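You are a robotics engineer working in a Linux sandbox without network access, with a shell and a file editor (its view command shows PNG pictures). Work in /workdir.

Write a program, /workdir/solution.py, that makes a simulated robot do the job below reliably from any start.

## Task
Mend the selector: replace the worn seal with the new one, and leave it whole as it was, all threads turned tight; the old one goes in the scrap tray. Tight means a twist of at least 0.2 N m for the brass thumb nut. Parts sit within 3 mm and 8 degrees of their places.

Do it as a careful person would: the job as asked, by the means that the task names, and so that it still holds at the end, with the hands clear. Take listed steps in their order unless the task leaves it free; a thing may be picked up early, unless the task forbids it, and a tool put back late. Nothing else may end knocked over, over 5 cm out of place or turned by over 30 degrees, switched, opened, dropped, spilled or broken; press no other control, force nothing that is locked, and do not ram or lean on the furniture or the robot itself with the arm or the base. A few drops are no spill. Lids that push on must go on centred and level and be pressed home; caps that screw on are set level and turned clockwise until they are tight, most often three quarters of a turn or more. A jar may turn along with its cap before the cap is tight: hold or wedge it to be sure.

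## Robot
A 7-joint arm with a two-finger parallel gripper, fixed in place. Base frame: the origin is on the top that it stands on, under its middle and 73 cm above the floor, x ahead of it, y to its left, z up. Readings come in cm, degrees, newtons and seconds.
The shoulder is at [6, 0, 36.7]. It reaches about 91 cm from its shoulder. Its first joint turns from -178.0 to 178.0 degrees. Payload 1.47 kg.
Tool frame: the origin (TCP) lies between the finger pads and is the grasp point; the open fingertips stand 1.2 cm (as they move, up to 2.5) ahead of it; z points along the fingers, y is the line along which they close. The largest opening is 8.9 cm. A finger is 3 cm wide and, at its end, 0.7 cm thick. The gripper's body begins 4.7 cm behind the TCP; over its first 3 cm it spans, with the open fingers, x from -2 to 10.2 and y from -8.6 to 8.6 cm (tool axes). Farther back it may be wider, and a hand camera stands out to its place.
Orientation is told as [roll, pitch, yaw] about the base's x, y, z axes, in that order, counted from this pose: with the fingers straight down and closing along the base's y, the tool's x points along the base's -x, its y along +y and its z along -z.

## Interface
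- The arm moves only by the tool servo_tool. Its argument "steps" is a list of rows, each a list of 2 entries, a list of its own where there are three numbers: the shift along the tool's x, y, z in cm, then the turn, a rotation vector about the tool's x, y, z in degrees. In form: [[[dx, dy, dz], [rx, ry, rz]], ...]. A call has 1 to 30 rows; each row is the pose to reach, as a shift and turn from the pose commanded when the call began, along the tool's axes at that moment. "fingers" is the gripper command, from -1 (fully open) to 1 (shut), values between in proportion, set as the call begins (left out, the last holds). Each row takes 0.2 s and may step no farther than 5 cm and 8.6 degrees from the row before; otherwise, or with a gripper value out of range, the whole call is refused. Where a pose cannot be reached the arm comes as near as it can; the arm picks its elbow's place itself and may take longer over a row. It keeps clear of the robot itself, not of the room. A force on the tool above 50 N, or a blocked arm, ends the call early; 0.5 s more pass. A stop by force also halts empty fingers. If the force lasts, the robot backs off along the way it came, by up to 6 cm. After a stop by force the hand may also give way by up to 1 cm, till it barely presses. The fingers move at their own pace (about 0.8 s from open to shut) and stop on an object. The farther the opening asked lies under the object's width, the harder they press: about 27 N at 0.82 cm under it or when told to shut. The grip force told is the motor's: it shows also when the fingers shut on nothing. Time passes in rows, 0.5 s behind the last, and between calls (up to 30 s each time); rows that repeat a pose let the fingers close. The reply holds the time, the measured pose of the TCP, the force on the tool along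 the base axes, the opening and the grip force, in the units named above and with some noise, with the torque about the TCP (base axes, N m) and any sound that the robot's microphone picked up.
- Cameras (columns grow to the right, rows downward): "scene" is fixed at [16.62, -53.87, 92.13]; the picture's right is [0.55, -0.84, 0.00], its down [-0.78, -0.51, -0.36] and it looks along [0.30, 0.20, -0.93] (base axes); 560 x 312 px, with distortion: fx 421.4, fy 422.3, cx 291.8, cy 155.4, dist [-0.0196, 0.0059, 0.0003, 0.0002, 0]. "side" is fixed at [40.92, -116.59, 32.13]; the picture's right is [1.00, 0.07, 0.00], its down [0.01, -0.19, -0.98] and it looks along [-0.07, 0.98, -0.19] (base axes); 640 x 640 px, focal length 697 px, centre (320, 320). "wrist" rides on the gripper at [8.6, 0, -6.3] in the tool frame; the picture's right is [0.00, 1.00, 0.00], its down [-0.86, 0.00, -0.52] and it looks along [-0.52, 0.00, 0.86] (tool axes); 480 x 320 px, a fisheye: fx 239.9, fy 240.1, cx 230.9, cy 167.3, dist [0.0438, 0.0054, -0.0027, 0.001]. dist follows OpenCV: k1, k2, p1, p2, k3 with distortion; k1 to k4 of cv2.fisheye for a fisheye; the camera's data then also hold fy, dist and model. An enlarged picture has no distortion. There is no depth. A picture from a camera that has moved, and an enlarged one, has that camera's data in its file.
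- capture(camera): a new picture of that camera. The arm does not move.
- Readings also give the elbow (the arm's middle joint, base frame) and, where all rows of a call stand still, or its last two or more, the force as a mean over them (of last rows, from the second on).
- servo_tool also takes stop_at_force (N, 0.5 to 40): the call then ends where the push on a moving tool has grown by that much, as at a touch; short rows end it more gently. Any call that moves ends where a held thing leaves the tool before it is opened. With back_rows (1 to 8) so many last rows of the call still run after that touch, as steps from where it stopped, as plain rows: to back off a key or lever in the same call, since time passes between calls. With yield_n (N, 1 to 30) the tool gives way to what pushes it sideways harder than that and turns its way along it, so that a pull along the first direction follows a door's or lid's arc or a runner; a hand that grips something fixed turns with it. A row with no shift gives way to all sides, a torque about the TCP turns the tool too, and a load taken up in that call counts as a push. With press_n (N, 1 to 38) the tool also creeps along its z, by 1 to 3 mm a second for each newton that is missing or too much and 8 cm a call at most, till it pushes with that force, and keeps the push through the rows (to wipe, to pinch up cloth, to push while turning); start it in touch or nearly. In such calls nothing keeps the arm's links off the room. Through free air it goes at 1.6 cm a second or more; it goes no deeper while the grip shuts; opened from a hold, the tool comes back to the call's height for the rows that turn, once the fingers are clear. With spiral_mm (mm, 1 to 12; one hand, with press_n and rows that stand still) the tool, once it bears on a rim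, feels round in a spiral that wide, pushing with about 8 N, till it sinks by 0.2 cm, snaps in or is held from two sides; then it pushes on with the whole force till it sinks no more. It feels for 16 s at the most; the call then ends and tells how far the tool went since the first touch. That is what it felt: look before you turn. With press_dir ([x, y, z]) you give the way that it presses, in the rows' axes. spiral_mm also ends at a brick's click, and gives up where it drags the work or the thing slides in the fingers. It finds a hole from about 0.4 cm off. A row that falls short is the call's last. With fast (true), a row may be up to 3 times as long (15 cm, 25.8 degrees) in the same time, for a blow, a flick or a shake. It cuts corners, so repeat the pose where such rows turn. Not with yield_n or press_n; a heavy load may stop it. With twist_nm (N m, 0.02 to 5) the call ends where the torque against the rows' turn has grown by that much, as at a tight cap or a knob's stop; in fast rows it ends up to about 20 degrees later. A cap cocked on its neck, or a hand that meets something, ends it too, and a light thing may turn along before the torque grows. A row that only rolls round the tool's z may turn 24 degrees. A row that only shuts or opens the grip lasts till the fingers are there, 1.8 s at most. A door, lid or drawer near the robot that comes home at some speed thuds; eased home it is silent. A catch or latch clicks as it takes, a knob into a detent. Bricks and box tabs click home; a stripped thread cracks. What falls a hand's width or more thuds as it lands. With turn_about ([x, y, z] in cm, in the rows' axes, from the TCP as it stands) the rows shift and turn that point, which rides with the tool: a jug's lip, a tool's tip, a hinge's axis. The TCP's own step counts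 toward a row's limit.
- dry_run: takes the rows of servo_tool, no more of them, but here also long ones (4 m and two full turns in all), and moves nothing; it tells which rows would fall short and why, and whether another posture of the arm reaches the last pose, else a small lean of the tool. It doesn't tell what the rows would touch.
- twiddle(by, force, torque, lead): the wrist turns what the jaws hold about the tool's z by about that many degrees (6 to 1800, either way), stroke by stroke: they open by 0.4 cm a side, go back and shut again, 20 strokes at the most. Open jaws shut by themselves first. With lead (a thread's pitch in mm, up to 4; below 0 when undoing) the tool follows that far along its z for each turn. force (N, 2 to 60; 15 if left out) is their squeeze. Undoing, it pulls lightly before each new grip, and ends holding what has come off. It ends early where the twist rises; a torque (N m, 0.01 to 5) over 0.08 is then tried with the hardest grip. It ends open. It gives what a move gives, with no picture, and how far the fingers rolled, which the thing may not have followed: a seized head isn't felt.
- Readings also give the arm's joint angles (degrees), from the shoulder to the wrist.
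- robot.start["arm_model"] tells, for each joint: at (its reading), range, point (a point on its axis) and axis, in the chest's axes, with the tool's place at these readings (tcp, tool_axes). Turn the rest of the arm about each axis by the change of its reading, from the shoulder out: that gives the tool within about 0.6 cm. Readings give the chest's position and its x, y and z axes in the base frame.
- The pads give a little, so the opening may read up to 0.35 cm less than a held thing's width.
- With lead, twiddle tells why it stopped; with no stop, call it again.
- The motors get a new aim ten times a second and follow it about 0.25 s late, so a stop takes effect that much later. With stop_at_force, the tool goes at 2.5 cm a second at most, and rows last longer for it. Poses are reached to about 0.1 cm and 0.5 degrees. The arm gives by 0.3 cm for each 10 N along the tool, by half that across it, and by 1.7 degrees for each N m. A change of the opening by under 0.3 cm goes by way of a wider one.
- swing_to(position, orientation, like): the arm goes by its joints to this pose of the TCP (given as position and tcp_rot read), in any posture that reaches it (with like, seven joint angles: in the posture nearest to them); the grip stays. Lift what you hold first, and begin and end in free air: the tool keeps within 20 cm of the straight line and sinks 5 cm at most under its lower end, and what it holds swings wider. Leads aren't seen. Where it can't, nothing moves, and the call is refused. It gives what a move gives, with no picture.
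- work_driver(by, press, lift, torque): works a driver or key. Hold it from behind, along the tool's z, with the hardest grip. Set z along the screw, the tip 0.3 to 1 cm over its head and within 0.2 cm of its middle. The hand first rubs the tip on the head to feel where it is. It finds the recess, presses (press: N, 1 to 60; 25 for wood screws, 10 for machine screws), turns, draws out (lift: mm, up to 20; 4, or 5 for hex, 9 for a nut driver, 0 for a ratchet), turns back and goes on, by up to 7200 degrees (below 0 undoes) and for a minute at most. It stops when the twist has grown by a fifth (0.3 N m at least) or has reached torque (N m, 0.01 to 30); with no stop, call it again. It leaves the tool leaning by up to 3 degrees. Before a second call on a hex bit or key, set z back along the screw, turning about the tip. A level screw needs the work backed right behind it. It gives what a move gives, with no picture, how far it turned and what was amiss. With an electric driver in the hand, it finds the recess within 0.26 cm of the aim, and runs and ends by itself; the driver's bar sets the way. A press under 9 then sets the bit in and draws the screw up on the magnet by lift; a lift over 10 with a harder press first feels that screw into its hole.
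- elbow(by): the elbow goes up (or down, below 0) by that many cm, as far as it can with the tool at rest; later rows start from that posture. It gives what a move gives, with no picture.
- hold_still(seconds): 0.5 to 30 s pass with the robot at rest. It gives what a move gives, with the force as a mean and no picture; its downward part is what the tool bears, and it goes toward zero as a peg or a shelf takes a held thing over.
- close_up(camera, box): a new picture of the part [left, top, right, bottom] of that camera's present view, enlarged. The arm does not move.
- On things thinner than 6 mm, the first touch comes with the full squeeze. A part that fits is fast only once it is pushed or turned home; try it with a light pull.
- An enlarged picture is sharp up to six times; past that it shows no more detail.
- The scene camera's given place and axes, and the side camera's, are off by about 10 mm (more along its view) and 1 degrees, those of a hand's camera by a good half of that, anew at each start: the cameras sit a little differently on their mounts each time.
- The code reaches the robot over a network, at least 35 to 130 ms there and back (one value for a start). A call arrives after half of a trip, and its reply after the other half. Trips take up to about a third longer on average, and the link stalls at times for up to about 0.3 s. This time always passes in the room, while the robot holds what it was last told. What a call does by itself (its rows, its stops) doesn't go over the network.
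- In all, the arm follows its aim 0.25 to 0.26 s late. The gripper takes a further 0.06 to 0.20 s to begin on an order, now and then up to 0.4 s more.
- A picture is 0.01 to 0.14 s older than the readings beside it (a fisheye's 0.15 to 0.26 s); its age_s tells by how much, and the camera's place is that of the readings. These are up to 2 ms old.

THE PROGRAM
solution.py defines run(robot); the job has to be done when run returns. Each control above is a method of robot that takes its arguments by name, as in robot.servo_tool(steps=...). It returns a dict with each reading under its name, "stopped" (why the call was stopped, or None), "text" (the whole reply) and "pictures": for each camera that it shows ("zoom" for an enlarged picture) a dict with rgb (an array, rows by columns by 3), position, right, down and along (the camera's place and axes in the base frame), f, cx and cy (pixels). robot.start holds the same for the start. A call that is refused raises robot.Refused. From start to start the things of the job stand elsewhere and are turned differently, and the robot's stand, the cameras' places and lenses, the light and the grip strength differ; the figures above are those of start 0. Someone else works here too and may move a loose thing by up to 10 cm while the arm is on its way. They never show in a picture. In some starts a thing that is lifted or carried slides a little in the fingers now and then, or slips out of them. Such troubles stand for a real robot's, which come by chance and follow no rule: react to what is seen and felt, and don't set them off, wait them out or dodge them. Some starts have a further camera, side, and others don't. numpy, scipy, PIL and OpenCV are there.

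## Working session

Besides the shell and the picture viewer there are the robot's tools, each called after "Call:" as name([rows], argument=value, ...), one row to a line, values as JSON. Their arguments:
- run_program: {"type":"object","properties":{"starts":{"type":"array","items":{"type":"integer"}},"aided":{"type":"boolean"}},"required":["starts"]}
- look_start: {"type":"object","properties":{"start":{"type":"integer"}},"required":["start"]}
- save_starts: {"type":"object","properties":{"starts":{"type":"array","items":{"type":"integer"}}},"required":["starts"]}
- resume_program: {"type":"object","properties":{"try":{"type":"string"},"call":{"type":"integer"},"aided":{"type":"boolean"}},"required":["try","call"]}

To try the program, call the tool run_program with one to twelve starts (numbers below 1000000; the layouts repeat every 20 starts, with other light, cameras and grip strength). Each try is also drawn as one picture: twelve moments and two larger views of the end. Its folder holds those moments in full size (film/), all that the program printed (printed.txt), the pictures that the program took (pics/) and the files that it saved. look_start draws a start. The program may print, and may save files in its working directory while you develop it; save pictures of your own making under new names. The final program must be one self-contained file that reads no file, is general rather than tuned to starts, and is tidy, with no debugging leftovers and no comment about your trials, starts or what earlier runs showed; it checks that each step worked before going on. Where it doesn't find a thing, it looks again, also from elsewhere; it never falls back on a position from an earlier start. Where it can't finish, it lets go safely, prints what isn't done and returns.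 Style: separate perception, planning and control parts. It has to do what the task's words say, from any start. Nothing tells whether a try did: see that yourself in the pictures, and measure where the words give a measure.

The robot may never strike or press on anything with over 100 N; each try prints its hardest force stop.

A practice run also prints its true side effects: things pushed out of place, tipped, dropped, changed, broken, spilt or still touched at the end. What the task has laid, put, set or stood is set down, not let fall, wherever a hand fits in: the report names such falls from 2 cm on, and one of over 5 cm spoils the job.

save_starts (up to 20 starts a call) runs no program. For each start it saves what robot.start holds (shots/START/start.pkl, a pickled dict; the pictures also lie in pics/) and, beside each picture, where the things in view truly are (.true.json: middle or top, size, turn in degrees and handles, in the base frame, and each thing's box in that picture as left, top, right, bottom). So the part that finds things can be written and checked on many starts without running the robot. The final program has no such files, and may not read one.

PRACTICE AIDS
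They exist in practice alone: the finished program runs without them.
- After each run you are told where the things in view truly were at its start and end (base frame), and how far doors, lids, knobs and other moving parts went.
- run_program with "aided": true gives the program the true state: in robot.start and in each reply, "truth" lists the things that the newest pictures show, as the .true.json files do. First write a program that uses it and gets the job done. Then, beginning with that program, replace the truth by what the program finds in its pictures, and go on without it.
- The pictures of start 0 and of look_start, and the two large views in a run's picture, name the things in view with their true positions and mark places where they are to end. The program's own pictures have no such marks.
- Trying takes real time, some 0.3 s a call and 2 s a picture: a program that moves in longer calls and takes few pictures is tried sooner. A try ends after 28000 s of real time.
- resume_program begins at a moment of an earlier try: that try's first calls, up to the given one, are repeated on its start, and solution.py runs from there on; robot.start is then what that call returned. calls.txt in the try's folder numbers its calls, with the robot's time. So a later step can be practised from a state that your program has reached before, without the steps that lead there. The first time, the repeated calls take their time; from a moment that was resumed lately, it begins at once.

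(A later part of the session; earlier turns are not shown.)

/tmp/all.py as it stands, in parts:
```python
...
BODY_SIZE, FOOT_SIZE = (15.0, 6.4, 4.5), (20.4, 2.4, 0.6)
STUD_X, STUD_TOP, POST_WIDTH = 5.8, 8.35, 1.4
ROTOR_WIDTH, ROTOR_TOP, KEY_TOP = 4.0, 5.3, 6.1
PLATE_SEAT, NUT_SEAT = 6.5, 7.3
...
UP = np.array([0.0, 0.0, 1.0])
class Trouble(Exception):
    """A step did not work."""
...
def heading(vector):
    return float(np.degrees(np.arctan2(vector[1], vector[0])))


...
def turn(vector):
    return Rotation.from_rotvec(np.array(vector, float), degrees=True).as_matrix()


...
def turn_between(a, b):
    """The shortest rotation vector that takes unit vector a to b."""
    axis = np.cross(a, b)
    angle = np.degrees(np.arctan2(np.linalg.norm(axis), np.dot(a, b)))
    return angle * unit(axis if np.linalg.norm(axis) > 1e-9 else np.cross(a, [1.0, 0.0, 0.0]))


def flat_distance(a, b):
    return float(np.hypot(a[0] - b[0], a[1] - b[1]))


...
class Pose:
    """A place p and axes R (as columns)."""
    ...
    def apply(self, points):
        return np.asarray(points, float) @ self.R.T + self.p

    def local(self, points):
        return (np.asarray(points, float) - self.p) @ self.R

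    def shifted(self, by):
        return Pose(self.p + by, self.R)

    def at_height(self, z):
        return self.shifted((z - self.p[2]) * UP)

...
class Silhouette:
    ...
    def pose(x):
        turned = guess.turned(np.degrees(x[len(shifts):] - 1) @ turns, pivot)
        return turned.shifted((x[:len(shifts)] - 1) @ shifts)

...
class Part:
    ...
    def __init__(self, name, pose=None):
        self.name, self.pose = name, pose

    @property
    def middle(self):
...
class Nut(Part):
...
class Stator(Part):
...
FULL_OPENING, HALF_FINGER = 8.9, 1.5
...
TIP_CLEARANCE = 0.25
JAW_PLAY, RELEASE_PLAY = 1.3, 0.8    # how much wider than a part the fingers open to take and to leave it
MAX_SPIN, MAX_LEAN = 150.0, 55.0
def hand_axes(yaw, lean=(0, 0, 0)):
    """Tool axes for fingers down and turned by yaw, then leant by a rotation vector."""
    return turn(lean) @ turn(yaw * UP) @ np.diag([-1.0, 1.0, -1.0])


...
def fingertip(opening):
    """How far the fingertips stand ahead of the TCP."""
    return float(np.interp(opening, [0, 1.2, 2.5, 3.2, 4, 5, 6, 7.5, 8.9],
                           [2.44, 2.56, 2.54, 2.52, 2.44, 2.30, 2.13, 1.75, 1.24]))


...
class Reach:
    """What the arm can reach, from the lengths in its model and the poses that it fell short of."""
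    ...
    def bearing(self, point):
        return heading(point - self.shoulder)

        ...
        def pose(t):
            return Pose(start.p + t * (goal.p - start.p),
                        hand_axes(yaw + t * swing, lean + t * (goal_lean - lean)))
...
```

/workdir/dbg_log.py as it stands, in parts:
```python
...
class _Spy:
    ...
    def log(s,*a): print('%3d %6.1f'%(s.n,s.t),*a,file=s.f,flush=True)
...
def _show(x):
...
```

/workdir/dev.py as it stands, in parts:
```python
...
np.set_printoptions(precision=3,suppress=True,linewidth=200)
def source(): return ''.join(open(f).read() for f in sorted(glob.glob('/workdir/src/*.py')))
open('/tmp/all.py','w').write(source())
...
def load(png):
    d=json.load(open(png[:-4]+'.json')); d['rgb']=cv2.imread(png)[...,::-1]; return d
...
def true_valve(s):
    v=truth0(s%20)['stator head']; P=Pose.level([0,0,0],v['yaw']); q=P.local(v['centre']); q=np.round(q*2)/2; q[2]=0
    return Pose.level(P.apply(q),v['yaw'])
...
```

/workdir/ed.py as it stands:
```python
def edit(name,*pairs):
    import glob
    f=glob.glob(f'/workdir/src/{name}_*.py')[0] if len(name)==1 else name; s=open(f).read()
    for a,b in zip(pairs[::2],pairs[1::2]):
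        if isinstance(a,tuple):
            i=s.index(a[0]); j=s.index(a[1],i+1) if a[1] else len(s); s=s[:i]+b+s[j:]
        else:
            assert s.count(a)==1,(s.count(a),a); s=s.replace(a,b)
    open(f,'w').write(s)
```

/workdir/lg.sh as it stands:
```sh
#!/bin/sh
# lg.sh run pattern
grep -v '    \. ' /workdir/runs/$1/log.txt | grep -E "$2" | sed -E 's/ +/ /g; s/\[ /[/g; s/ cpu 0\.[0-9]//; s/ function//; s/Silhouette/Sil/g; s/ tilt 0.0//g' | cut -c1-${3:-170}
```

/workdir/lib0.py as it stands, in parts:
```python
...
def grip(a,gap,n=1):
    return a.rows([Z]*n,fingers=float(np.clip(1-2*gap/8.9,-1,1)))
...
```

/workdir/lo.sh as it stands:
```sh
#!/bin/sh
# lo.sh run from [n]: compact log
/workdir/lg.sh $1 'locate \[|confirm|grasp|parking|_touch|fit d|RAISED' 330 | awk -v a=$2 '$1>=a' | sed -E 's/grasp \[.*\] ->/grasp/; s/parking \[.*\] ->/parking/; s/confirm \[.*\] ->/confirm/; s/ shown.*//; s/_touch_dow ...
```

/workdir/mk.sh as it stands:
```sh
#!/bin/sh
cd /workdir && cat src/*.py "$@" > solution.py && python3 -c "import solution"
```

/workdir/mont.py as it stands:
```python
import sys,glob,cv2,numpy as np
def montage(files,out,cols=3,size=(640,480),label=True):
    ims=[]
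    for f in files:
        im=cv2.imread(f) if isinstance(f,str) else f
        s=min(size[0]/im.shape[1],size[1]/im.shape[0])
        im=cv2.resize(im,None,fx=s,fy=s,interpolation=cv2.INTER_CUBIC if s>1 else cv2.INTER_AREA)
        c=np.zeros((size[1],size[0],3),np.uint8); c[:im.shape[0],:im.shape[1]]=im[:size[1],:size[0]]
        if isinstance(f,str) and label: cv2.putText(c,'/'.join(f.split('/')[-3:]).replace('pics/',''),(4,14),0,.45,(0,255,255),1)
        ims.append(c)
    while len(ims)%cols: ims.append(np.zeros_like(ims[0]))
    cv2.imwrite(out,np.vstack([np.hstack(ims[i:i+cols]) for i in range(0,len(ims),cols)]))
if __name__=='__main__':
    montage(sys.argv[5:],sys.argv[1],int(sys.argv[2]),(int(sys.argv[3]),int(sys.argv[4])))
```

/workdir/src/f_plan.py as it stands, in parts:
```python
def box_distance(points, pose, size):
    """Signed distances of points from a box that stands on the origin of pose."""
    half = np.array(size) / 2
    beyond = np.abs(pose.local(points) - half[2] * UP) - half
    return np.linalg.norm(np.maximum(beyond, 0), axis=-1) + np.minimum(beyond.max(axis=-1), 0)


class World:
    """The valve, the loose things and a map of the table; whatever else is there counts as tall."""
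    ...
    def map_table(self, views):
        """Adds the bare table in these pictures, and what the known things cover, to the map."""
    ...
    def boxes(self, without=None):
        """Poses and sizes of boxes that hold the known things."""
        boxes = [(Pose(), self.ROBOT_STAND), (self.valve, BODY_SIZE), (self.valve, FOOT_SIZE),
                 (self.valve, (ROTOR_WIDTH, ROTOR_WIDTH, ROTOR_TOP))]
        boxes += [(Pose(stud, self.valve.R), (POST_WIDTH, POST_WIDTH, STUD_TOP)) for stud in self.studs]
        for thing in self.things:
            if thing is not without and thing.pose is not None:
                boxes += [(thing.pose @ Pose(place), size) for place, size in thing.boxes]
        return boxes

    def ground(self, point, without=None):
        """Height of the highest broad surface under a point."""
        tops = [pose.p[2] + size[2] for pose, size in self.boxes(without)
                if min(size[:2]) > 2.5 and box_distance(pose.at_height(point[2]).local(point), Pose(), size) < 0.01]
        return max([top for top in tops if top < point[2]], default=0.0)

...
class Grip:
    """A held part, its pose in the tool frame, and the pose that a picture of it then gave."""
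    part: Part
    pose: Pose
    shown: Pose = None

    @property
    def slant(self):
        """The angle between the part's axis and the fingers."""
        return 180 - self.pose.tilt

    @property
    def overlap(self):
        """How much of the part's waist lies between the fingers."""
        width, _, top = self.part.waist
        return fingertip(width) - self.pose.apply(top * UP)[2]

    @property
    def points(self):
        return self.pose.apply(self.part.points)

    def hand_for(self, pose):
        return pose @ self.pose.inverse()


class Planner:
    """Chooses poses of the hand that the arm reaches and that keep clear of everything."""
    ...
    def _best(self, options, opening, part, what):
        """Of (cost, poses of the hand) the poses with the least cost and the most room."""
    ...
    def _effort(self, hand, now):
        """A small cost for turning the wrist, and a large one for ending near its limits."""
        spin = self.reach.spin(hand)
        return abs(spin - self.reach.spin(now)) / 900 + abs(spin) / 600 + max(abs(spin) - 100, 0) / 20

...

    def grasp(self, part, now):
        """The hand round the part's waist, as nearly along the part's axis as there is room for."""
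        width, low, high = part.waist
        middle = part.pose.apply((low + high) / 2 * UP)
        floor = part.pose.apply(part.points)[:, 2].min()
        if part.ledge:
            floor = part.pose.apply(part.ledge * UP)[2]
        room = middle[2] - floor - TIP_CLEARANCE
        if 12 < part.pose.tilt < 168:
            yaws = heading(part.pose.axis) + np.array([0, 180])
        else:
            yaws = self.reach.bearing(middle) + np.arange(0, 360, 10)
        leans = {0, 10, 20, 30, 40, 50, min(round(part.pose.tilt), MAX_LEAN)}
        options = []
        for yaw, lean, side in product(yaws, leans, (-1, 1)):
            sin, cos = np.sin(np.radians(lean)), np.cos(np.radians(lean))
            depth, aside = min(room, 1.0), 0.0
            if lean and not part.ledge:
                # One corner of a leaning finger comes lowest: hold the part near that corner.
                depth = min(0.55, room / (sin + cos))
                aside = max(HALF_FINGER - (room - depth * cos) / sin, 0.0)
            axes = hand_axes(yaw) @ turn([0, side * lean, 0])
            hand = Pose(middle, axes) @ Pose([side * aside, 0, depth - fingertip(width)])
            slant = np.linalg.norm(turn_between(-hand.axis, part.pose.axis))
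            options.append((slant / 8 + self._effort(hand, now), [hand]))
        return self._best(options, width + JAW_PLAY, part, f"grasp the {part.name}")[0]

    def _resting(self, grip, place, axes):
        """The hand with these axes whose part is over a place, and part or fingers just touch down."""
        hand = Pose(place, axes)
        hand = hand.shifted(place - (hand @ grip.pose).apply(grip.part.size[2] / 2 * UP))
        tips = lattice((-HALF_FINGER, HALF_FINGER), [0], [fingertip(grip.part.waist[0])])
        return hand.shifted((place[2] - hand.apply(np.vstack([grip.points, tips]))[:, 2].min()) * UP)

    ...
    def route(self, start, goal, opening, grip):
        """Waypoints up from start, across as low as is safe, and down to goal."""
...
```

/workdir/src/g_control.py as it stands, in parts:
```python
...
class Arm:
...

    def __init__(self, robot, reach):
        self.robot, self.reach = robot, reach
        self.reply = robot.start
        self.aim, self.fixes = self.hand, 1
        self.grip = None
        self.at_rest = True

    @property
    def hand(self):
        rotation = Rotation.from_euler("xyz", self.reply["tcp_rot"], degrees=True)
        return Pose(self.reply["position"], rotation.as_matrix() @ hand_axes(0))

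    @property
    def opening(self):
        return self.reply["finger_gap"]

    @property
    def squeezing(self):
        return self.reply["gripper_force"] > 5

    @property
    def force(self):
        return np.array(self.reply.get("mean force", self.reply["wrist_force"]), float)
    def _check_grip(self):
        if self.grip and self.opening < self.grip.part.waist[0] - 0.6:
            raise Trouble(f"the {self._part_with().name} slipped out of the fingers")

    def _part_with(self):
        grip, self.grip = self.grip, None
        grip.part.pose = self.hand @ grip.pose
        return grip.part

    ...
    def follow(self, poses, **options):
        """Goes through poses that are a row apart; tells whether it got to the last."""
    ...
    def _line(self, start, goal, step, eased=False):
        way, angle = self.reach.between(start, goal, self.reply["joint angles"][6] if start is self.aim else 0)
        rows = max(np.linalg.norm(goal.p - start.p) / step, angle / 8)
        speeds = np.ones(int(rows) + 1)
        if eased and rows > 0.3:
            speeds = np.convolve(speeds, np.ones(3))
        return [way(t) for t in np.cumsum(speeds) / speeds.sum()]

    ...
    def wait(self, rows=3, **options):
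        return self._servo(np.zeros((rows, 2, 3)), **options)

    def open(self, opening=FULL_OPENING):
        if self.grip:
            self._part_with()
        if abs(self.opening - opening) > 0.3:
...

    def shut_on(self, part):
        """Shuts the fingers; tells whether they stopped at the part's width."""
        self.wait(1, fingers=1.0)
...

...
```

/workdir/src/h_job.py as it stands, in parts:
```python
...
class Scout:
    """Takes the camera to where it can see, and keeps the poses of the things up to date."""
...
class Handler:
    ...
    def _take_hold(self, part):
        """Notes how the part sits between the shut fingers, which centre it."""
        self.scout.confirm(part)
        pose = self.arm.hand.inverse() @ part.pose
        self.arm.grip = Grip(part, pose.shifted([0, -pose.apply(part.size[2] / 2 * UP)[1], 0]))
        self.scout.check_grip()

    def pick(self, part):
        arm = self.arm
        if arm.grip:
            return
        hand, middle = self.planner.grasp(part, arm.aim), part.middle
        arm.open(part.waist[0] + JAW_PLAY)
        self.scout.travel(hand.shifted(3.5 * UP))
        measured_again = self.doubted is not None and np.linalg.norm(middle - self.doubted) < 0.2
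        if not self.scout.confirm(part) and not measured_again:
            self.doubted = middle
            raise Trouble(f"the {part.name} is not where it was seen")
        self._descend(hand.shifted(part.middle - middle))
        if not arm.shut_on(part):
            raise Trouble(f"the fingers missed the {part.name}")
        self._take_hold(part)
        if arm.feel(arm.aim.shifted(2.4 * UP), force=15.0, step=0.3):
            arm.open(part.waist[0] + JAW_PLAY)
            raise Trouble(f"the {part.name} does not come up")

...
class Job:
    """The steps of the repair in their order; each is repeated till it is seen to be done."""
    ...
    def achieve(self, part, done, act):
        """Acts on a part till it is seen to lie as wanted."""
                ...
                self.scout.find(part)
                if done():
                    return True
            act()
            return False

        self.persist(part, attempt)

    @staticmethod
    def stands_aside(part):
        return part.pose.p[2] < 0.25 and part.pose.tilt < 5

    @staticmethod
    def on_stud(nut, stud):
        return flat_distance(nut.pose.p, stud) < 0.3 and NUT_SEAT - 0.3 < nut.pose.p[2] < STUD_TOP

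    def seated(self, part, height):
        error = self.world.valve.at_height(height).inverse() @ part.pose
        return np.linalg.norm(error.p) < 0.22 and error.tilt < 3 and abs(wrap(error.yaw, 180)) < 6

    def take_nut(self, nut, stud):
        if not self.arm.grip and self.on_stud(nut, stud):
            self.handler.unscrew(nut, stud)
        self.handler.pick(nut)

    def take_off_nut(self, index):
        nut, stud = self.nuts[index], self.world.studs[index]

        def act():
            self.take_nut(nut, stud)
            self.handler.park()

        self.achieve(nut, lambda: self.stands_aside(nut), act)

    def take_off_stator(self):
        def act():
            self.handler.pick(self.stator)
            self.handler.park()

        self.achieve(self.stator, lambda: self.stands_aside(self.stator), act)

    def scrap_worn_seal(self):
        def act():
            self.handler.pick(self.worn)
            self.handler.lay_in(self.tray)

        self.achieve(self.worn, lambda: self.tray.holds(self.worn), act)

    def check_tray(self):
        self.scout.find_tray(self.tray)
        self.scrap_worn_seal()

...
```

Call:
run_program(starts=[9,2,14], aided=true)

```text
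start 9: the program ran to its end; ended at 426 s after 250 calls; force stops 0; side effects: none; picture: runs/047_start9/film.png
truly, at the start (base frame, cm): new seal middle [35.2, -48.0, 0.6], turned 88.0 degrees; stator head middle [41.4, -32.2, 8.0], turned -45.0 degrees; brass thumb nut middle [37.3, -28.1, 8.1], turned -45.0 degrees; brass thumb nut middle [45.5, -36.3, 8.1], turned -45.0 degrees; worn seal middle [41.4, -32.2, 5.9], turned -45.0 degrees; scrap tray top [61.1, -46.9, 0.4], turned -47.0 degrees; leaflet middle [63.7, -18.0, 13.3], turned -29.0 degrees; filter cartridge middle [23.7, 22.3, 3.5], turned -45.0 degrees; filter cartridge middle [26.5, 25.1, 3.5], turned -45.0 degrees; reagent tube middle [20.9, 19.4, 3.2], turned -45.0 degrees; reagent tube middle [18.0, 16.6, 3.2], turned -45.0 degrees; pipette tip middle [15.2, 13.8, 3.0], turned -45.0 degrees
truly, at the end (base frame, cm): new seal middle [35.2, -48.0, 0.6], turned 88.0 degrees; stator head middle [41.3, -32.2, 8.0], turned -45.0 degrees; brass thumb nut middle [33.1, -38.2, 0.8], turned -84.0 degrees; brass thumb nut middle [45.5, -36.3, 8.1], turned -45.0 degrees; worn seal middle [41.4, -32.2, 5.9], turned -45.0 degrees; scrap tray top [61.1, -46.9, 0.4], turned -47.0 degrees; scrap tray middle [61.1, -46.9, 1.4], turned -47.0 degrees; leaflet middle [63.7, -18.0, 13.3], turned -29.0 degrees
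near nut now P([  3.101 -10.8     1.559] yaw 38.0 tilt 180.0) call 195
end P([ -1.63  -10.102  -0.027] yaw 44.6 tilt 0.0) call 248

start 2: the program ran to its end; ended at 416 s after 244 calls; force stops 0; side effects: none; picture: runs/047_start2/film.png
truly, at the start (base frame, cm): new seal middle [39.9, -16.3, 0.6], turned -136.0 degrees; stator head middle [41.4, -32.2, 8.0], turned -45.0 degrees; brass thumb nut middle [37.3, -28.1, 8.1], turned -45.0 degrees; brass thumb nut middle [45.5, -36.3, 8.1], turned -45.0 degrees; worn seal middle [41.4, -32.2, 5.9], turned -45.0 degrees; scrap tray top [57.5, -37.2, 0.4], turned -48.0 degrees; scrap tray middle [57.5, -37.2, 1.4], turned -48.0 degrees
truly, at the end (base frame, cm): new seal middle [39.9, -16.3, 0.6], turned -136.0 degrees; stator head middle [41.3, -32.2, 8.0], turned -45.0 degrees; brass thumb nut middle [34.5, -39.6, 0.8], turned -18.0 degrees; brass thumb nut middle [45.5, -36.3, 8.1], turned -45.0 degrees; worn seal middle [41.4, -32.2, 5.9], turned -45.0 degrees; scrap tray top [57.5, -37.2, 0.4], turned -48.0 degrees; scrap tray middle [57.5, -37.2, 1.4], turned -48.0 degrees; leaflet middle [65.7, -17.1, 13.3], turned -47.0 degrees
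near nut now P([ 2.189 -7.956  1.591] yaw 46.2 tilt 180.0) call 187
end P([  0.354 -10.141  -0.004] yaw 40.9 tilt 0.0) call 242

start 14: the program ran to its end; ended at 651 s after 378 calls; force stops 0; side effects: valve nut0 on the floor; valve nut0 was dropped, not set down; picture: runs/047_start14/film.png
truly, at the start (base frame, cm): new seal middle [33.2, -24.4, 0.6], turned 48.0 degrees; stator head middle [44.9, -28.6, 8.0], turned -45.0 degrees; brass thumb nut middle [40.8, -24.5, 8.1], turned -45.0 degrees; brass thumb nut middle [49.0, -32.7, 8.1], turned -45.0 degrees; worn seal middle [44.9, -28.6, 5.9], turned -45.0 degrees; scrap tray top [54.1, -42.0, 0.4], turned 31.0 degrees
truly, at the end (base frame, cm): new seal middle [33.2, -24.4, 0.6], turned 48.0 degrees; stator head middle [44.9, -28.7, 8.0], turned -45.0 degrees; brass thumb nut middle [12.6, -64.6, -71.8], turned 124.0 degrees; brass thumb nut middle [49.0, -32.7, 8.1], turned -45.0 degrees; worn seal middle [44.9, -28.7, 5.9], turned -45.0 degrees; scrap tray top [54.1, -42.0, 0.4], turned 31.0 degrees; leaflet middle [73.0, -11.5, 13.3], turned -40.0 degrees; scrap tray middle [54.1, -42.0, 1.4], turned 31.0 degrees
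Trouble: the near nut slipped out of the fingers.
Stopped: the near nut was not found. Not done: nut.
```

```bash
cd /workdir && ./lo.sh 047_start14 130 30 | grep -v 'fit d'; grep -n -- '-88.0\|88.0' runs/047_start14/log.txt | grep 'servo 14' | cut -c1-60
```

```text
130 parking P([-3.97 -10.02 2.91] yaw -30.0 tilt 179.8) spin -26 cpu 1.5
131 park RAISED Trouble('the near nut slipped out of the fingers')
139 locate [[Sil Sil]] -> P([-4.25 -9.17 -0.04] yaw 45.8) 0.01
145 locate [[Sil Sil]] -> P([-4.24 -9.17 0.02] yaw 45.1) 0.01
145 grasp P([-5.11 -9.83 2.95] yaw 37.5 tilt 125.0) spin 41
189 locate [[Sil Sil]] -> P([5.75 0.03 7.11] yaw 56.2) 0.02
207 locate [[Sil Sil]] -> P([3.12 -22.35 0.01] yaw 48.4) 0.02
207 grasp P([3.06 -21.26 2.95] yaw -86.5 tilt 125.0) spin -71
234 locate [[Sil Sil]] -> P([5.82 -0.04 7.30] yaw 50.1) 0.02
240 locate [[Sil Sil]] -> P([5.81 -0.05 7.34] yaw 49.0) 0.02
246 locate [[Sil Sil]] -> P([5.81 -0.10 7.43 ] yaw 50.7) 0.02
272 locate [[Sil Sil]] -> P([5.75 0.02 7.16 ] yaw 27.0) 0.02
287 locate [[Sil Sil]] -> P([5.83 0.00 7.30] yaw 43.2) 0.02
313 locate [[Sil Sil]] -> P([5.77 -0.02 7.24] yaw 44.6) 0.02
323 locate [[Sil Sil]] -> P([5.79 0.01 7.28] yaw 38.8) 0.02
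350 locate [[Sil Sil]] -> P([5.84 0.00 7.30] yaw 46.8) 0.02
146:154  252.0    . servo 14 [-0.0, 0.0, 4.0, 0.0, -88.0, -0
172:184  308.6    . servo 14 [12.89, -4.58, 10.01, -0.01, 0.
205:216  373.5    . servo 14 [0.0, 0.0, 4.0, -0.0, -88.0, 0.
```

```bash
cd /workdir && cat > dbg_drop.py <<'E'

_rng=None; _drops={}
_travel=Scout.travel
def _tr(s,goal):
    global _rng
    arm=s.arm
    if _rng is None: _rng=np.random.default_rng(int(abs(arm.hand.p[0]*1000)))
    if arm.grip and flat_distance(goal.p,arm.aim.p)>3 and _drops.get(arm.grip.part.name,0)<(5 if 'stator' in arm.grip.part.name else 3) and _rng.random()<0.7:
        name=arm.grip.part.name; _drops[name]=_drops.get(name,0)+1
        w=s.planner.route(arm.aim,goal,arm.opening,arm.grip)
        P=[p for a,b in zip([arm.aim,*w],w) for p in arm._line(a,b,1.6,eased=True)]
        near=[i for i,p in enumerate(P) if 0.5<min(flat_distance(p.p,q) for q in [*s.world.studs,s.world.valve.p]) and box_distance(p.p*[1,1,0],s.world.valve,BODY_SIZE)<arm.grip.part.size[0]/3] or range(len(P))
        arm.follow(P[:_rng.choice(near)+1])
        _S.log('DROP',name,_show(arm.hand@arm.grip.pose))
        arm.open(arm.opening+1); arm.wait(1,fingers=1.0)
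        raise Trouble('drop')
    _travel(s,goal)
Scout.travel=_tr
Job.tighten_nuts=lambda s:None
import builtins
def print(*a,**k):
    if 'Trouble: drop' not in str(a[0]): builtins.print(*a,**k)
E
sed -i "s/|RAISED'/|RAISED|DROP'/" lo.sh; ./mk.sh dbg_log.py dbg_drop.py
```

```text
(no output)
```

Call:
run_program(starts=[0,8,15,19], aided=true)

```text
start 0: the program ran to its end; ended at 957 s after 571 calls; force stops 0; side effects: valve seal worn was dropped, not set down; picture: runs/048_start0/film.png
truly, at the start (base frame, cm): new seal middle [27.9, -24.9, 0.6], turned 105.0 degrees; stator head middle [44.9, -35.7, 8.0], turned -45.0 degrees; brass thumb nut middle [40.8, -31.6, 8.1], turned -45.0 degrees; brass thumb nut middle [49.0, -39.8, 8.1], turned -45.0 degrees; worn seal middle [44.9, -35.7, 5.9], turned -45.0 degrees; scrap tray top [53.5, -49.3, 0.4], turned -7.0 degrees
truly, at the end (base frame, cm): new seal middle [5.1, -16.0, 0.6], turned -29.0 degrees; stator head middle [32.5, -43.3, 1.5], turned -48.0 degrees; brass thumb nut middle [36.2, -27.3, 1.2], turned 99.0 degrees; brass thumb nut middle [42.8, -47.2, 0.8], turned 1.0 degrees; worn seal middle [54.0, -48.5, 1.0], turned -56.0 degrees; scrap tray top [53.5, -49.3, 0.4], turned -7.0 degrees; scrap tray middle [53.5, -49.3, 1.4], turned -7.0 degrees; leaflet middle [64.4, -20.2, 13.3], turned -55.0 degrees
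Stopped: the new seal was not found. Not done: fit the new seal; put the stator head back; screw the near nut on; screw the far nut on; tighten both nuts; see that the worn seal is still in the tray.

start 8: the program ran to its end; ended at 1012 s after 600 calls; force stops 0; side effects: none; picture: runs/048_start8/film.png
truly, at the start (base frame, cm): new seal middle [4.4, -42.4, 0.6], turned -92.0 degrees; stator head middle [11.5, -42.0, 8.0], turned -90.0 degrees; brass thumb nut middle [11.5, -36.2, 8.1], turned -90.0 degrees; brass thumb nut middle [11.5, -47.8, 8.1], turned -90.0 degrees; worn seal middle [11.5, -42.0, 5.9], turned -90.0 degrees; scrap tray top [2.4, -60.9, 0.4], turned -87.0 degrees
truly, at the end (base frame, cm): new seal middle [4.4, -42.4, 0.6], turned -92.0 degrees; stator head middle [25.5, -38.1, 1.5], turned -98.0 degrees; brass thumb nut middle [17.9, -36.2, 0.8], turned -8.0 degrees; brass thumb nut middle [17.5, -56.1, 0.8], turned -144.0 degrees; worn seal middle [8.2, -49.2, 5.1], turned -101.0 degrees; scrap tray top [2.4, -60.9, 0.4], turned -87.0 degrees; scrap tray middle [2.4, -60.9, 1.4], turned -87.0 degrees
Trouble: the near nut slipped out of the fingers.
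Trouble: there is no room to grasp the worn seal.
Stopped: the worn seal was not found. Not done: put the worn seal in the scrap tray; fit the new seal; put the stator head back; screw the near nut on; screw the far nut on; tighten both nuts; see that the worn seal is still in the tray.

start 15: the program ran to its end; ended at 566 s after 379 calls; force stops 0; side effects: none; picture: runs/048_start15/film.png
truly, at the start (base frame, cm): new seal middle [60.6, -22.8, 0.6], turned 1.0 degrees; stator head middle [52.0, -35.7, 8.0], turned -45.0 degrees; brass thumb nut middle [47.9, -31.6, 8.1], turned -45.0 degrees; brass thumb nut middle [56.1, -39.8, 8.1], turned -45.0 degrees; scrap tray top [67.2, -43.9, 0.4], turned -141.0 degrees; leaflet middle [74.2, -12.4, 13.3], turned -44.0 degrees; pipette tip middle [25.8, 10.3, 3.0], turned -45.0 degrees; pipette tip middle [23.0, 7.4, 3.0], turned -45.0 degrees; reagent tube middle [28.6, 13.1, 3.2], turned -45.0 degrees; reagent tube middle [31.5, 15.9, 3.2], turned -45.0 degrees; filter cartridge middle [34.3, 18.7, 3.5], turned -45.0 degrees; filter cartridge middle [37.1, 21.6, 3.5], turned -45.0 degrees
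truly, at the end (base frame, cm): new seal middle [60.6, -22.8, 0.6], turned 1.0 degrees; stator head middle [52.0, -35.7, 8.0], turned -44.0 degrees; brass thumb nut middle [31.7, -30.9, 0.8], turned 77.0 degrees; brass thumb nut middle [54.1, -41.8, 5.8], turned 136.0 degrees; scrap tray top [67.2, -43.9, 0.4], turned -141.0 degrees; scrap tray middle [67.2, -43.9, 1.4], turned -141.0 degrees; leaflet middle [74.2, -12.4, 13.3], turned -44.0 degrees
Trouble: there is no room to grasp the far nut.
Trouble: there is no room to grasp the far nut.
Trouble: there is no room to grasp the far nut.
Trouble: there is no room to grasp the far nut.
Trouble: there is no room to grasp the far nut.
Trouble: there is no room to grasp the far nut.
Trouble: there is no room to grasp the far nut.
Trouble: there is no room to grasp the far nut.
Trouble: there is no room to grasp the far nut.
Trouble: there is no room to grasp the far nut.
Trouble: there is no room to grasp the far nut.
Trouble: there is no room to grasp the far nut.
Trouble: there is no room to grasp the far nut.
Trouble: there is no room to grasp the far nut.
Stopped: 15 tries failed. Not done: take the far nut off; lift the stator head off; put the worn seal in the scrap tray; fit the new seal; put the stator head back; screw the near nut on; screw the far nut on; tighten both nuts; see that the worn seal is still in the tray.

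start 19: the program ran to its end; ended at 740 s after 466 calls; force stops 0; side effects: valve nut1 on the floor; picture: runs/048_start19/film.png
truly, at the start (base frame, cm): new seal middle [34.4, -23.8, 0.6], turned -85.0 degrees; stator head middle [48.4, -32.2, 8.0], turned -45.0 degrees; brass thumb nut middle [44.3, -28.1, 8.1], turned -45.0 degrees; brass thumb nut middle [52.5, -36.3, 8.1], turned -45.0 degrees; worn seal middle [48.4, -32.2, 5.9], turned -45.0 degrees; scrap tray top [56.5, -26.2, 0.4], turned -141.0 degrees; leaflet middle [74.1, -12.1, 13.3], turned -31.0 degrees; scrap tray middle [56.5, -26.2, 1.4], turned -141.0 degrees; pipette tip middle [22.3, 13.8, 3.0], turned -45.0 degrees; reagent tube middle [25.1, 16.6, 3.2], turned -45.0 degrees; pipette tip middle [19.4, 11.0, 3.0], turned -45.0 degrees; reagent tube middle [27.9, 19.4, 3.2], turned -45.0 degrees; filter cartridge middle [30.8, 22.3, 3.5], turned -45.0 degrees; filter cartridge middle [33.6, 25.1, 3.5], turned -45.0 degrees
truly, at the end (base frame, cm): new seal middle [34.4, -23.8, 0.6], turned -85.0 degrees; stator head middle [48.4, -32.2, 8.0], turned -45.0 degrees; brass thumb nut middle [39.9, -37.9, 0.8], turned -174.0 degrees; brass thumb nut middle [78.8, -71.6, -72.2], turned -180.0 degrees; worn seal middle [48.4, -32.2, 5.9], turned -45.0 degrees; scrap tray top [56.5, -26.2, 0.4], turned -141.0 degrees; scrap tray middle [56.5, -26.2, 1.4], turned -141.0 degrees; leaflet middle [74.1, -12.1, 13.3], turned -31.0 degrees
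Trouble: there is no room to grasp the near nut.
Trouble: the near nut is not where it was seen.
Trouble: there is no room to grasp the near nut.
Trouble: there is no room to grasp the near nut.
Trouble: there is no room to grasp the near nut.
Trouble: the near nut is not where it was seen.
Stopped: the far nut was not found. Not done: take the far nut off; lift the stator head off; put the worn seal in the scrap tray; fit the new seal; put the stator head back; screw the near nut on; screw the far nut on; tighten both nuts; see that the worn seal is still in the tray.
```

```bash
cd /workdir && for r in 0 8 15 19; do echo == $r; ./lo.sh 048_start$r 0 2000 | awk '/DROP/{print; f=1; next} f&&/locate/{n++; if($0!~/None/){print "     ",n,$0; f=0;n=0}} /no room/{if(!g)print; g=1; next} /grasp/{g=0}' | sed -E 's/locate \[\[.*-> //; s/ yaw [-0-9.]+//; s/ tilt 0\.[0-9]//; s/([0-9]\.[0-9])[0-9]/\1/g; s/pick RAISED Trouble//' | paste -sd' ' | sed 's/ [0-9]* DROP/\n&/g; s/  */ /g'; done; for r in 8 15; do ls runs/048_start$r/film | tail -2; done
```

```text
== 0
132 DROP near nut P([-7.0 -1.6 10.2]) 1 147 P([-17.7 -3.6 1.5] tilt 180.0) 0.0
 159 DROP near nut P([-13.7 -9.9 3.0] tilt 160.2) 1 170 P([-17.0 -10.2 1.5] tilt 180.0) 0.0
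 182 DROP near nut P([-14.4 -9.4 6.2] tilt 143.4) 1 193 P([-12.0 0.0 0.1]) 0.0
 305 DROP stator head P([-0.3 -0.5 10.3]) 1 326 P([-3.3 -14.0 -0.0]) 0.0
 345 DROP worn seal P([7.0 -1.5 9.6]) 1 371 P([15.4 -2.4 0.3]) 0.0
== 8
208 DROP far nut P([7.8 1.5 10.1]) 1 219 P([13.6 1.4 1.4] tilt 90.0) 0.0
 231 DROP far nut P([12.6 7.5 4.1] tilt 90.1) 1 242 P([9.5 9.3 1.5] tilt 180.0) 0.0
 254 DROP far nut P([12.4 7.7 6.8 ] tilt 102.2) 1 265 P([13.7 7.0 0.4] tilt 44.0) 0.0
 340 DROP worn seal P([5.3 -2.6 9.6]) 1 351 P([5.3 -2.6 4.4]) 0.0
 364 DROP worn seal P([6.7 -3.3 9.8]) 1 375 P([5.8 -2.6 4.5 ]) 0.0
 388 DROP worn seal P([7.1 -3.2 9.9]) 6 462 P([6.9 -3.4 4.6] tilt 132.7) 0.0 462 grasp RAISED Trouble('there is no room to grasp the worn seal')
== 15
134 DROP near nut P([-6.6 -1.2 10.1]) 1 145 P([-6.7 -1.2 7.2]) 0.0
 158 DROP near nut P([-6.6 -1.2 9.5]) 1 169 P([-6.6 -1.4 7.3]) 0.0
 182 DROP near nut P([-7.3 -2.2 9.0]) 1 197 P([-17.7 -10.8 0.0]) 0.0
 275 DROP far nut P([5.7 -1.8 9.3]) 1 286 P([5.7 -2.0 5.7] tilt 90.0) 0.0 286 grasp RAISED Trouble('there is no room to grasp the far nut')
== 19
133 DROP near nut P([-5.8 -0.8 9.3]) 1 144 P([-4.7 -0.9 7.4]) 0.0
 157 DROP near nut P([-4.8 -0.8 10.1]) 1 168 P([-4.8 0.1 7.9] tilt 44.0) 0.0 168 grasp RAISED Trouble('there is no room to grasp the near nut') 187 grasp RAISED Trouble('there is no room to grasp the near nut')
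 233 DROP near nut P([-4.5 -2.1 10.1 ]) 1 248 P([0.2 -20.4 0.5] tilt 44.0) 0.0
 354 DROP far nut P([8.0 -2.8 9.3]) 1 398 P([-1.9 -9.9 -0.0]) 0.0
10_885s.png
11_1012s.png
10_529s.png
11_566s.png
```

```bash
cd /workdir && cat > /tmp/e.py <<'E'
import sys; sys.path.insert(0,'/workdir')
from ed import edit
edit('a','STUD_X, STUD_TOP, POST_WIDTH = 5.8, 8.35, 1.4','STUD_X, STUD_TOP, STUD_WIDTH, POST_WIDTH = 5.8, 8.35, 0.6, 1.4')
edit('d','''        self.name, self.pose = name, pose
''','''        self.name, self.pose = name, pose
        self.fell = False
''')
edit('f',
'''        boxes += [(Pose(stud, self.valve.R), (POST_WIDTH, POST_WIDTH, STUD_TOP)) for stud in self.studs]
''' if False else '    def grasp(self, part, now):','    def grasp(self, part, now):')
import glob
f=[f for f in glob.glob('/workdir/src/*.py') if 'POST_WIDTH, POST_WIDTH' in open(f).read()][0]
edit(f,
'''        boxes += [(Pose(stud, self.valve.R), (POST_WIDTH, POST_WIDTH, STUD_TOP)) for stud in self.studs]
''','''        boxes += [(Pose(stud, self.valve.R), (width, width, top)) for stud in self.studs
                  for width, top in ((POST_WIDTH, PLATE_SEAT), (STUD_WIDTH, STUD_TOP))]
''',
'''                if min(size[:2]) > 2.5 and box_distance(pose.at_height(point[2]).local(point), Pose(), size) < 0.01]
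''','''                if min(size[:2]) > 2.5 and box_distance(point, pose.at_height(point[2]), size) < 0.5]
''')
edit('f',
('            axes = hand_axes(yaw) @ turn([0, side * lean, 0])','        return self._best(options, width + JAW_PLAY'),
'''            axes = hand_axes(yaw) @ turn([0, side * lean, 0])
            slant = np.linalg.norm(turn_between(-axes[:, 2], part.pose.axis))
            holds = [(0, aside, depth)]
            if not part.ledge:
                # In a cramped spot, the fingers' edges or very tips have to do.
                holds += [(8, max(aside, 1.15), depth), (9, aside, 0.2), (12, max(aside, 1.3), 0.2)]
            for cost, aside, depth in holds:
                hand = Pose(middle, axes) @ Pose([side * aside, 0, depth - fingertip(width)])
                options.append((cost + slant / 8 + self._effort(hand, now), [hand]))
''')
edit('g',
'''            raise Trouble(f"the {self._part_with().name} slipped out of the fingers")

    def _part_with(self):
        grip, self.grip = self.grip, None
        grip.part.pose = self.hand @ grip.pose
''','''            raise Trouble(f"the {self._part_with(fell=True).name} slipped out of the fingers")

    def _part_with(self, fell=False):
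        grip, self.grip = self.grip, None
        grip.part.pose, grip.part.fell = self.hand @ grip.pose, fell
''')
edit('h',
'''    def pick(self, part):''','''    def can_pick(self, part):
        try:
            self.planner.grasp(part, self.arm.aim)
        except Trouble:
            return False
        return True

    def pick(self, part):''',
'''        self.achieve(self.worn, lambda: self.tray.holds(self.worn), act)
''','''        def done():
            return self.tray.holds(self.worn) and not (self.worn.fell and self.handler.can_pick(self.worn))

        self.achieve(self.worn, done, act)
''')
edit('/workdir/dbg_drop.py',"        arm.open(arm.opening+1);","        part=arm.grip.part; arm.open(arm.opening+1); part.fell=True;")
E
python3 /tmp/e.py; for r in 15 19; do grep -B2 -m1 'no room' runs/048_start$r/log.txt | grep _examine | cut -c1-110; done; cat > t_grasp.py <<'E'
from dev import *
import time
S=pickle.load(open('shots/15/start.pkl','rb')); reach=Reach(S); valve=true_valve(15); rng=np.random.default_rng(0)
st=Stator('s',valve.at_height(6.5)); n=Nut('n'); w=World(valve,[st,n]); w.seen_bare[:]=True; w.map_table([]); pl=Planner(reach,w); now=reach.hand(valve.p+12*UP)
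def test(name,mid,tilt,head):
    R=turn(head*UP)@turn([0,tilt,0]); n.pose=valve@Pose(np.array(mid)-R@(1.025*UP),R); t=time.time()
    try:
        h=pl.grasp(n,now); print(name,head,'lean %.0f'%(180-h.tilt),h.local(n.pose.apply(1.025*UP)),'%.1fs'%(time.time()-t))
    except Trouble: print(name,head,'none %.1fs'%(time.time()-t))
test('flat',(0,10,1.025),0,0)
for h in (90,-90): test('edge on body',(5.7,-2.6 if h<0 else -3.0,5.76),90,h)
for h in range(0,360,60): test('44 on plate',(-4.0,0,8.55),44,h)
for h in (0,): test('flat by wall',(2,-4.5,1.025),0,h); test('inverted by wall',(2,-4.5,.525),180,h);  test('flat on ledge',(3,-2.9,5.525),0,h)
for h in range(0,360,45): test('44 by wall',(2,-4.7,1.25),44,h)
E
python3 t_grasp.py
```

```text
286  435.7 _examine [far nut:P([ 5.704 -2.005  5.725] yaw 3.1 tilt 90.0) [ 54.785 -41.07   10.12 ] 30.000] -> 
168  253.6 _examine [near nut:P([-4.833  0.145  7.938] yaw 41.4 tilt 44.0) [ 44.419 -29.381  10.974] -30.076] 
flat 0 lean 0 [0.    0.    1.764] 0.2s
edge on body 90 lean 20 [1.15  0.    1.989] 0.0s
edge on body -90 lean 0 [1.15  0.    1.539] 0.1s
44 on plate 0 lean 30 [ 0.436 -0.     1.989] 0.0s
44 on plate 60 none 0.1s
44 on plate 120 none 0.1s
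44 on plate 180 lean 44 [-0.618 -0.     1.989] 0.0s
44 on plate 240 none 0.1s
44 on plate 300 none 0.1s
flat by wall 0 lean 0 [-1.15  -0.     1.764] 0.5s
inverted by wall 0 lean 0 [-1.15  -0.     2.264] 0.8s
flat on ledge 0 lean 0 [-1.15   0.     1.764] 0.5s
44 by wall 0 none 0.0s
44 by wall 45 none 0.1s
44 by wall 90 lean 0 [-1.15  -0.     1.539] 0.0s
44 by wall 135 none 0.1s
44 by wall 180 none 0.0s
44 by wall 225 none 0.1s
44 by wall 270 lean 0 [-1.15  -0.     1.539] 0.0s
44 by wall 315 none 0.1s
```

```bash
cd /workdir && cat > /tmp/e.py <<'E'
import sys; sys.path.insert(0,'/workdir')
from ed import edit
edit('d','''    @property
    def points(self):
        return np.vstack(self.solids)
''','''    @property
    def toppled(self):
        return 12 < self.pose.tilt < 168

    @property
    def points(self):
        return np.vstack(self.solids)
''')
edit('f',
('    def grasp(self, part, now):','    def _resting('),
'''    @staticmethod
    def _holds(part, lean):
        """Costs, offsets across the fingers and depths with which a leaning hand may hold the waist."""
        _, low, high = part.waist
        under = part.pose.apply([part.ledge * UP] if part.ledge else part.points)[:, 2].min()
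        room = part.pose.apply((low + high) / 2 * UP)[2] - under - TIP_CLEARANCE
        aside, depth = 0.0, min(room, 1.0)
        if part.ledge:
            return [(0, aside, depth)]
        if lean:
            # One corner of a leaning finger comes lowest: hold the part near that corner.
            sin, cos = np.sin(np.radians(lean)), np.cos(np.radians(lean))
            depth = min(0.55, room / (sin + cos))
            aside = max(HALF_FINGER - (room - depth * cos) / sin, 0.0)
        # In a cramped spot, the fingers' edges or very tips have to do.
        return [(0, aside, depth), (8, max(aside, 1.15), depth), (9, aside, 0.2), (12, max(aside, 1.3), 0.2)]

    def grasp(self, part, now):
        """The hand round the part's waist, as nearly along the part's axis as there is room for."""
        width, low, high = part.waist
        middle = part.pose.apply((low + high) / 2 * UP)
        first_yaw = heading(part.pose.axis) if part.toppled else self.reach.bearing(middle)
        options = []
        for lean in {0, 10, 20, 30, 40, 50, min(round(part.pose.tilt), MAX_LEAN)}:
            for yaw, side in product(range(0, 360, 10), (-1, 1)):
                askew = part.toppled and yaw % 180 != 0
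                if askew and lean:
                    continue
                axes = hand_axes(first_yaw + yaw) @ turn([0, side * lean, 0])
                slant = np.linalg.norm(turn_between(-axes[:, 2], part.pose.axis))
                cost = slant / 8 + 25 * askew + self._effort(Pose(middle, axes), now)
                options += [(cost + extra, [Pose(middle, axes) @ Pose([side * aside, 0, depth - fingertip(width)])])
                            for extra, aside, depth in self._holds(part, lean)]
        return self._best(options, width + JAW_PLAY, part, f"grasp the {part.name}")[0]

''',
'''    """A held part, its pose in the tool frame, and the pose that a picture of it then gave."""
    part: Part
''','''    """A held part, the fingers' opening, its pose in the tool frame, and the pose that a picture then gave."""
    part: Part
    opening: float
''')
edit('g','self.opening < self.grip.part.waist[0] - 0.6','self.opening < self.grip.opening - 0.6')
edit('h',
'''        self.arm.grip = Grip(part, pose.shifted([0, -pose.apply(part.size[2] / 2 * UP)[1], 0]))
''','''        pose = pose.shifted([0, -pose.apply(part.size[2] / 2 * UP)[1], 0])
        self.arm.grip = Grip(part, self.arm.opening, pose)
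''',
'''        if not arm.shut_on(part):
            raise Trouble(f"the fingers missed the {part.name}")
        self._take_hold(part)''','''        if not arm.shut_on(part) and not (part.toppled and arm.opening > 0.8):
            raise Trouble(f"the fingers missed the {part.name}")
        self._take_hold(part)''')
E
python3 /tmp/e.py; python3 t_grasp.py; ./mk.sh dbg_log.py dbg_drop.py
```

```text
flat 0 lean 0 [0.    0.    1.764] 0.1s
edge on body 90 lean 20 [1.15  0.    1.989] 0.1s
edge on body -90 lean 0 [1.15  0.    1.539] 0.1s
44 on plate 0 lean 30 [ 0.436 -0.     1.989] 0.0s
44 on plate 60 lean 0 [0.    0.    1.539] 0.1s
44 on plate 120 lean 0 [0.    0.    1.539] 0.1s
44 on plate 180 lean 44 [-0.618 -0.     1.989] 0.0s
44 on plate 240 lean 0 [0.    0.    1.539] 0.1s
44 on plate 300 lean 0 [0.    0.    1.539] 0.1s
flat by wall 0 lean 0 [-1.15  -0.     1.764] 0.3s
inverted by wall 0 lean 0 [-1.15  -0.     2.264] 0.6s
flat on ledge 0 lean 0 [-1.15   0.     1.764] 0.4s
44 by wall 0 lean 0 [-1.15   0.     1.539] 0.1s
44 by wall 45 lean 0 [-1.15  -0.     1.539] 0.1s
44 by wall 90 lean 0 [-1.15  -0.     1.539] 0.0s
44 by wall 135 lean 0 [-1.15  -0.     1.539] 0.1s
44 by wall 180 lean 0 [-1.15  -0.     1.539] 0.1s
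44 by wall 225 lean 0 [-1.15  -0.     1.539] 0.1s
44 by wall 270 lean 0 [-1.15  -0.     1.539] 0.0s
44 by wall 315 lean 0 [-1.15  -0.     1.539] 0.1s
```

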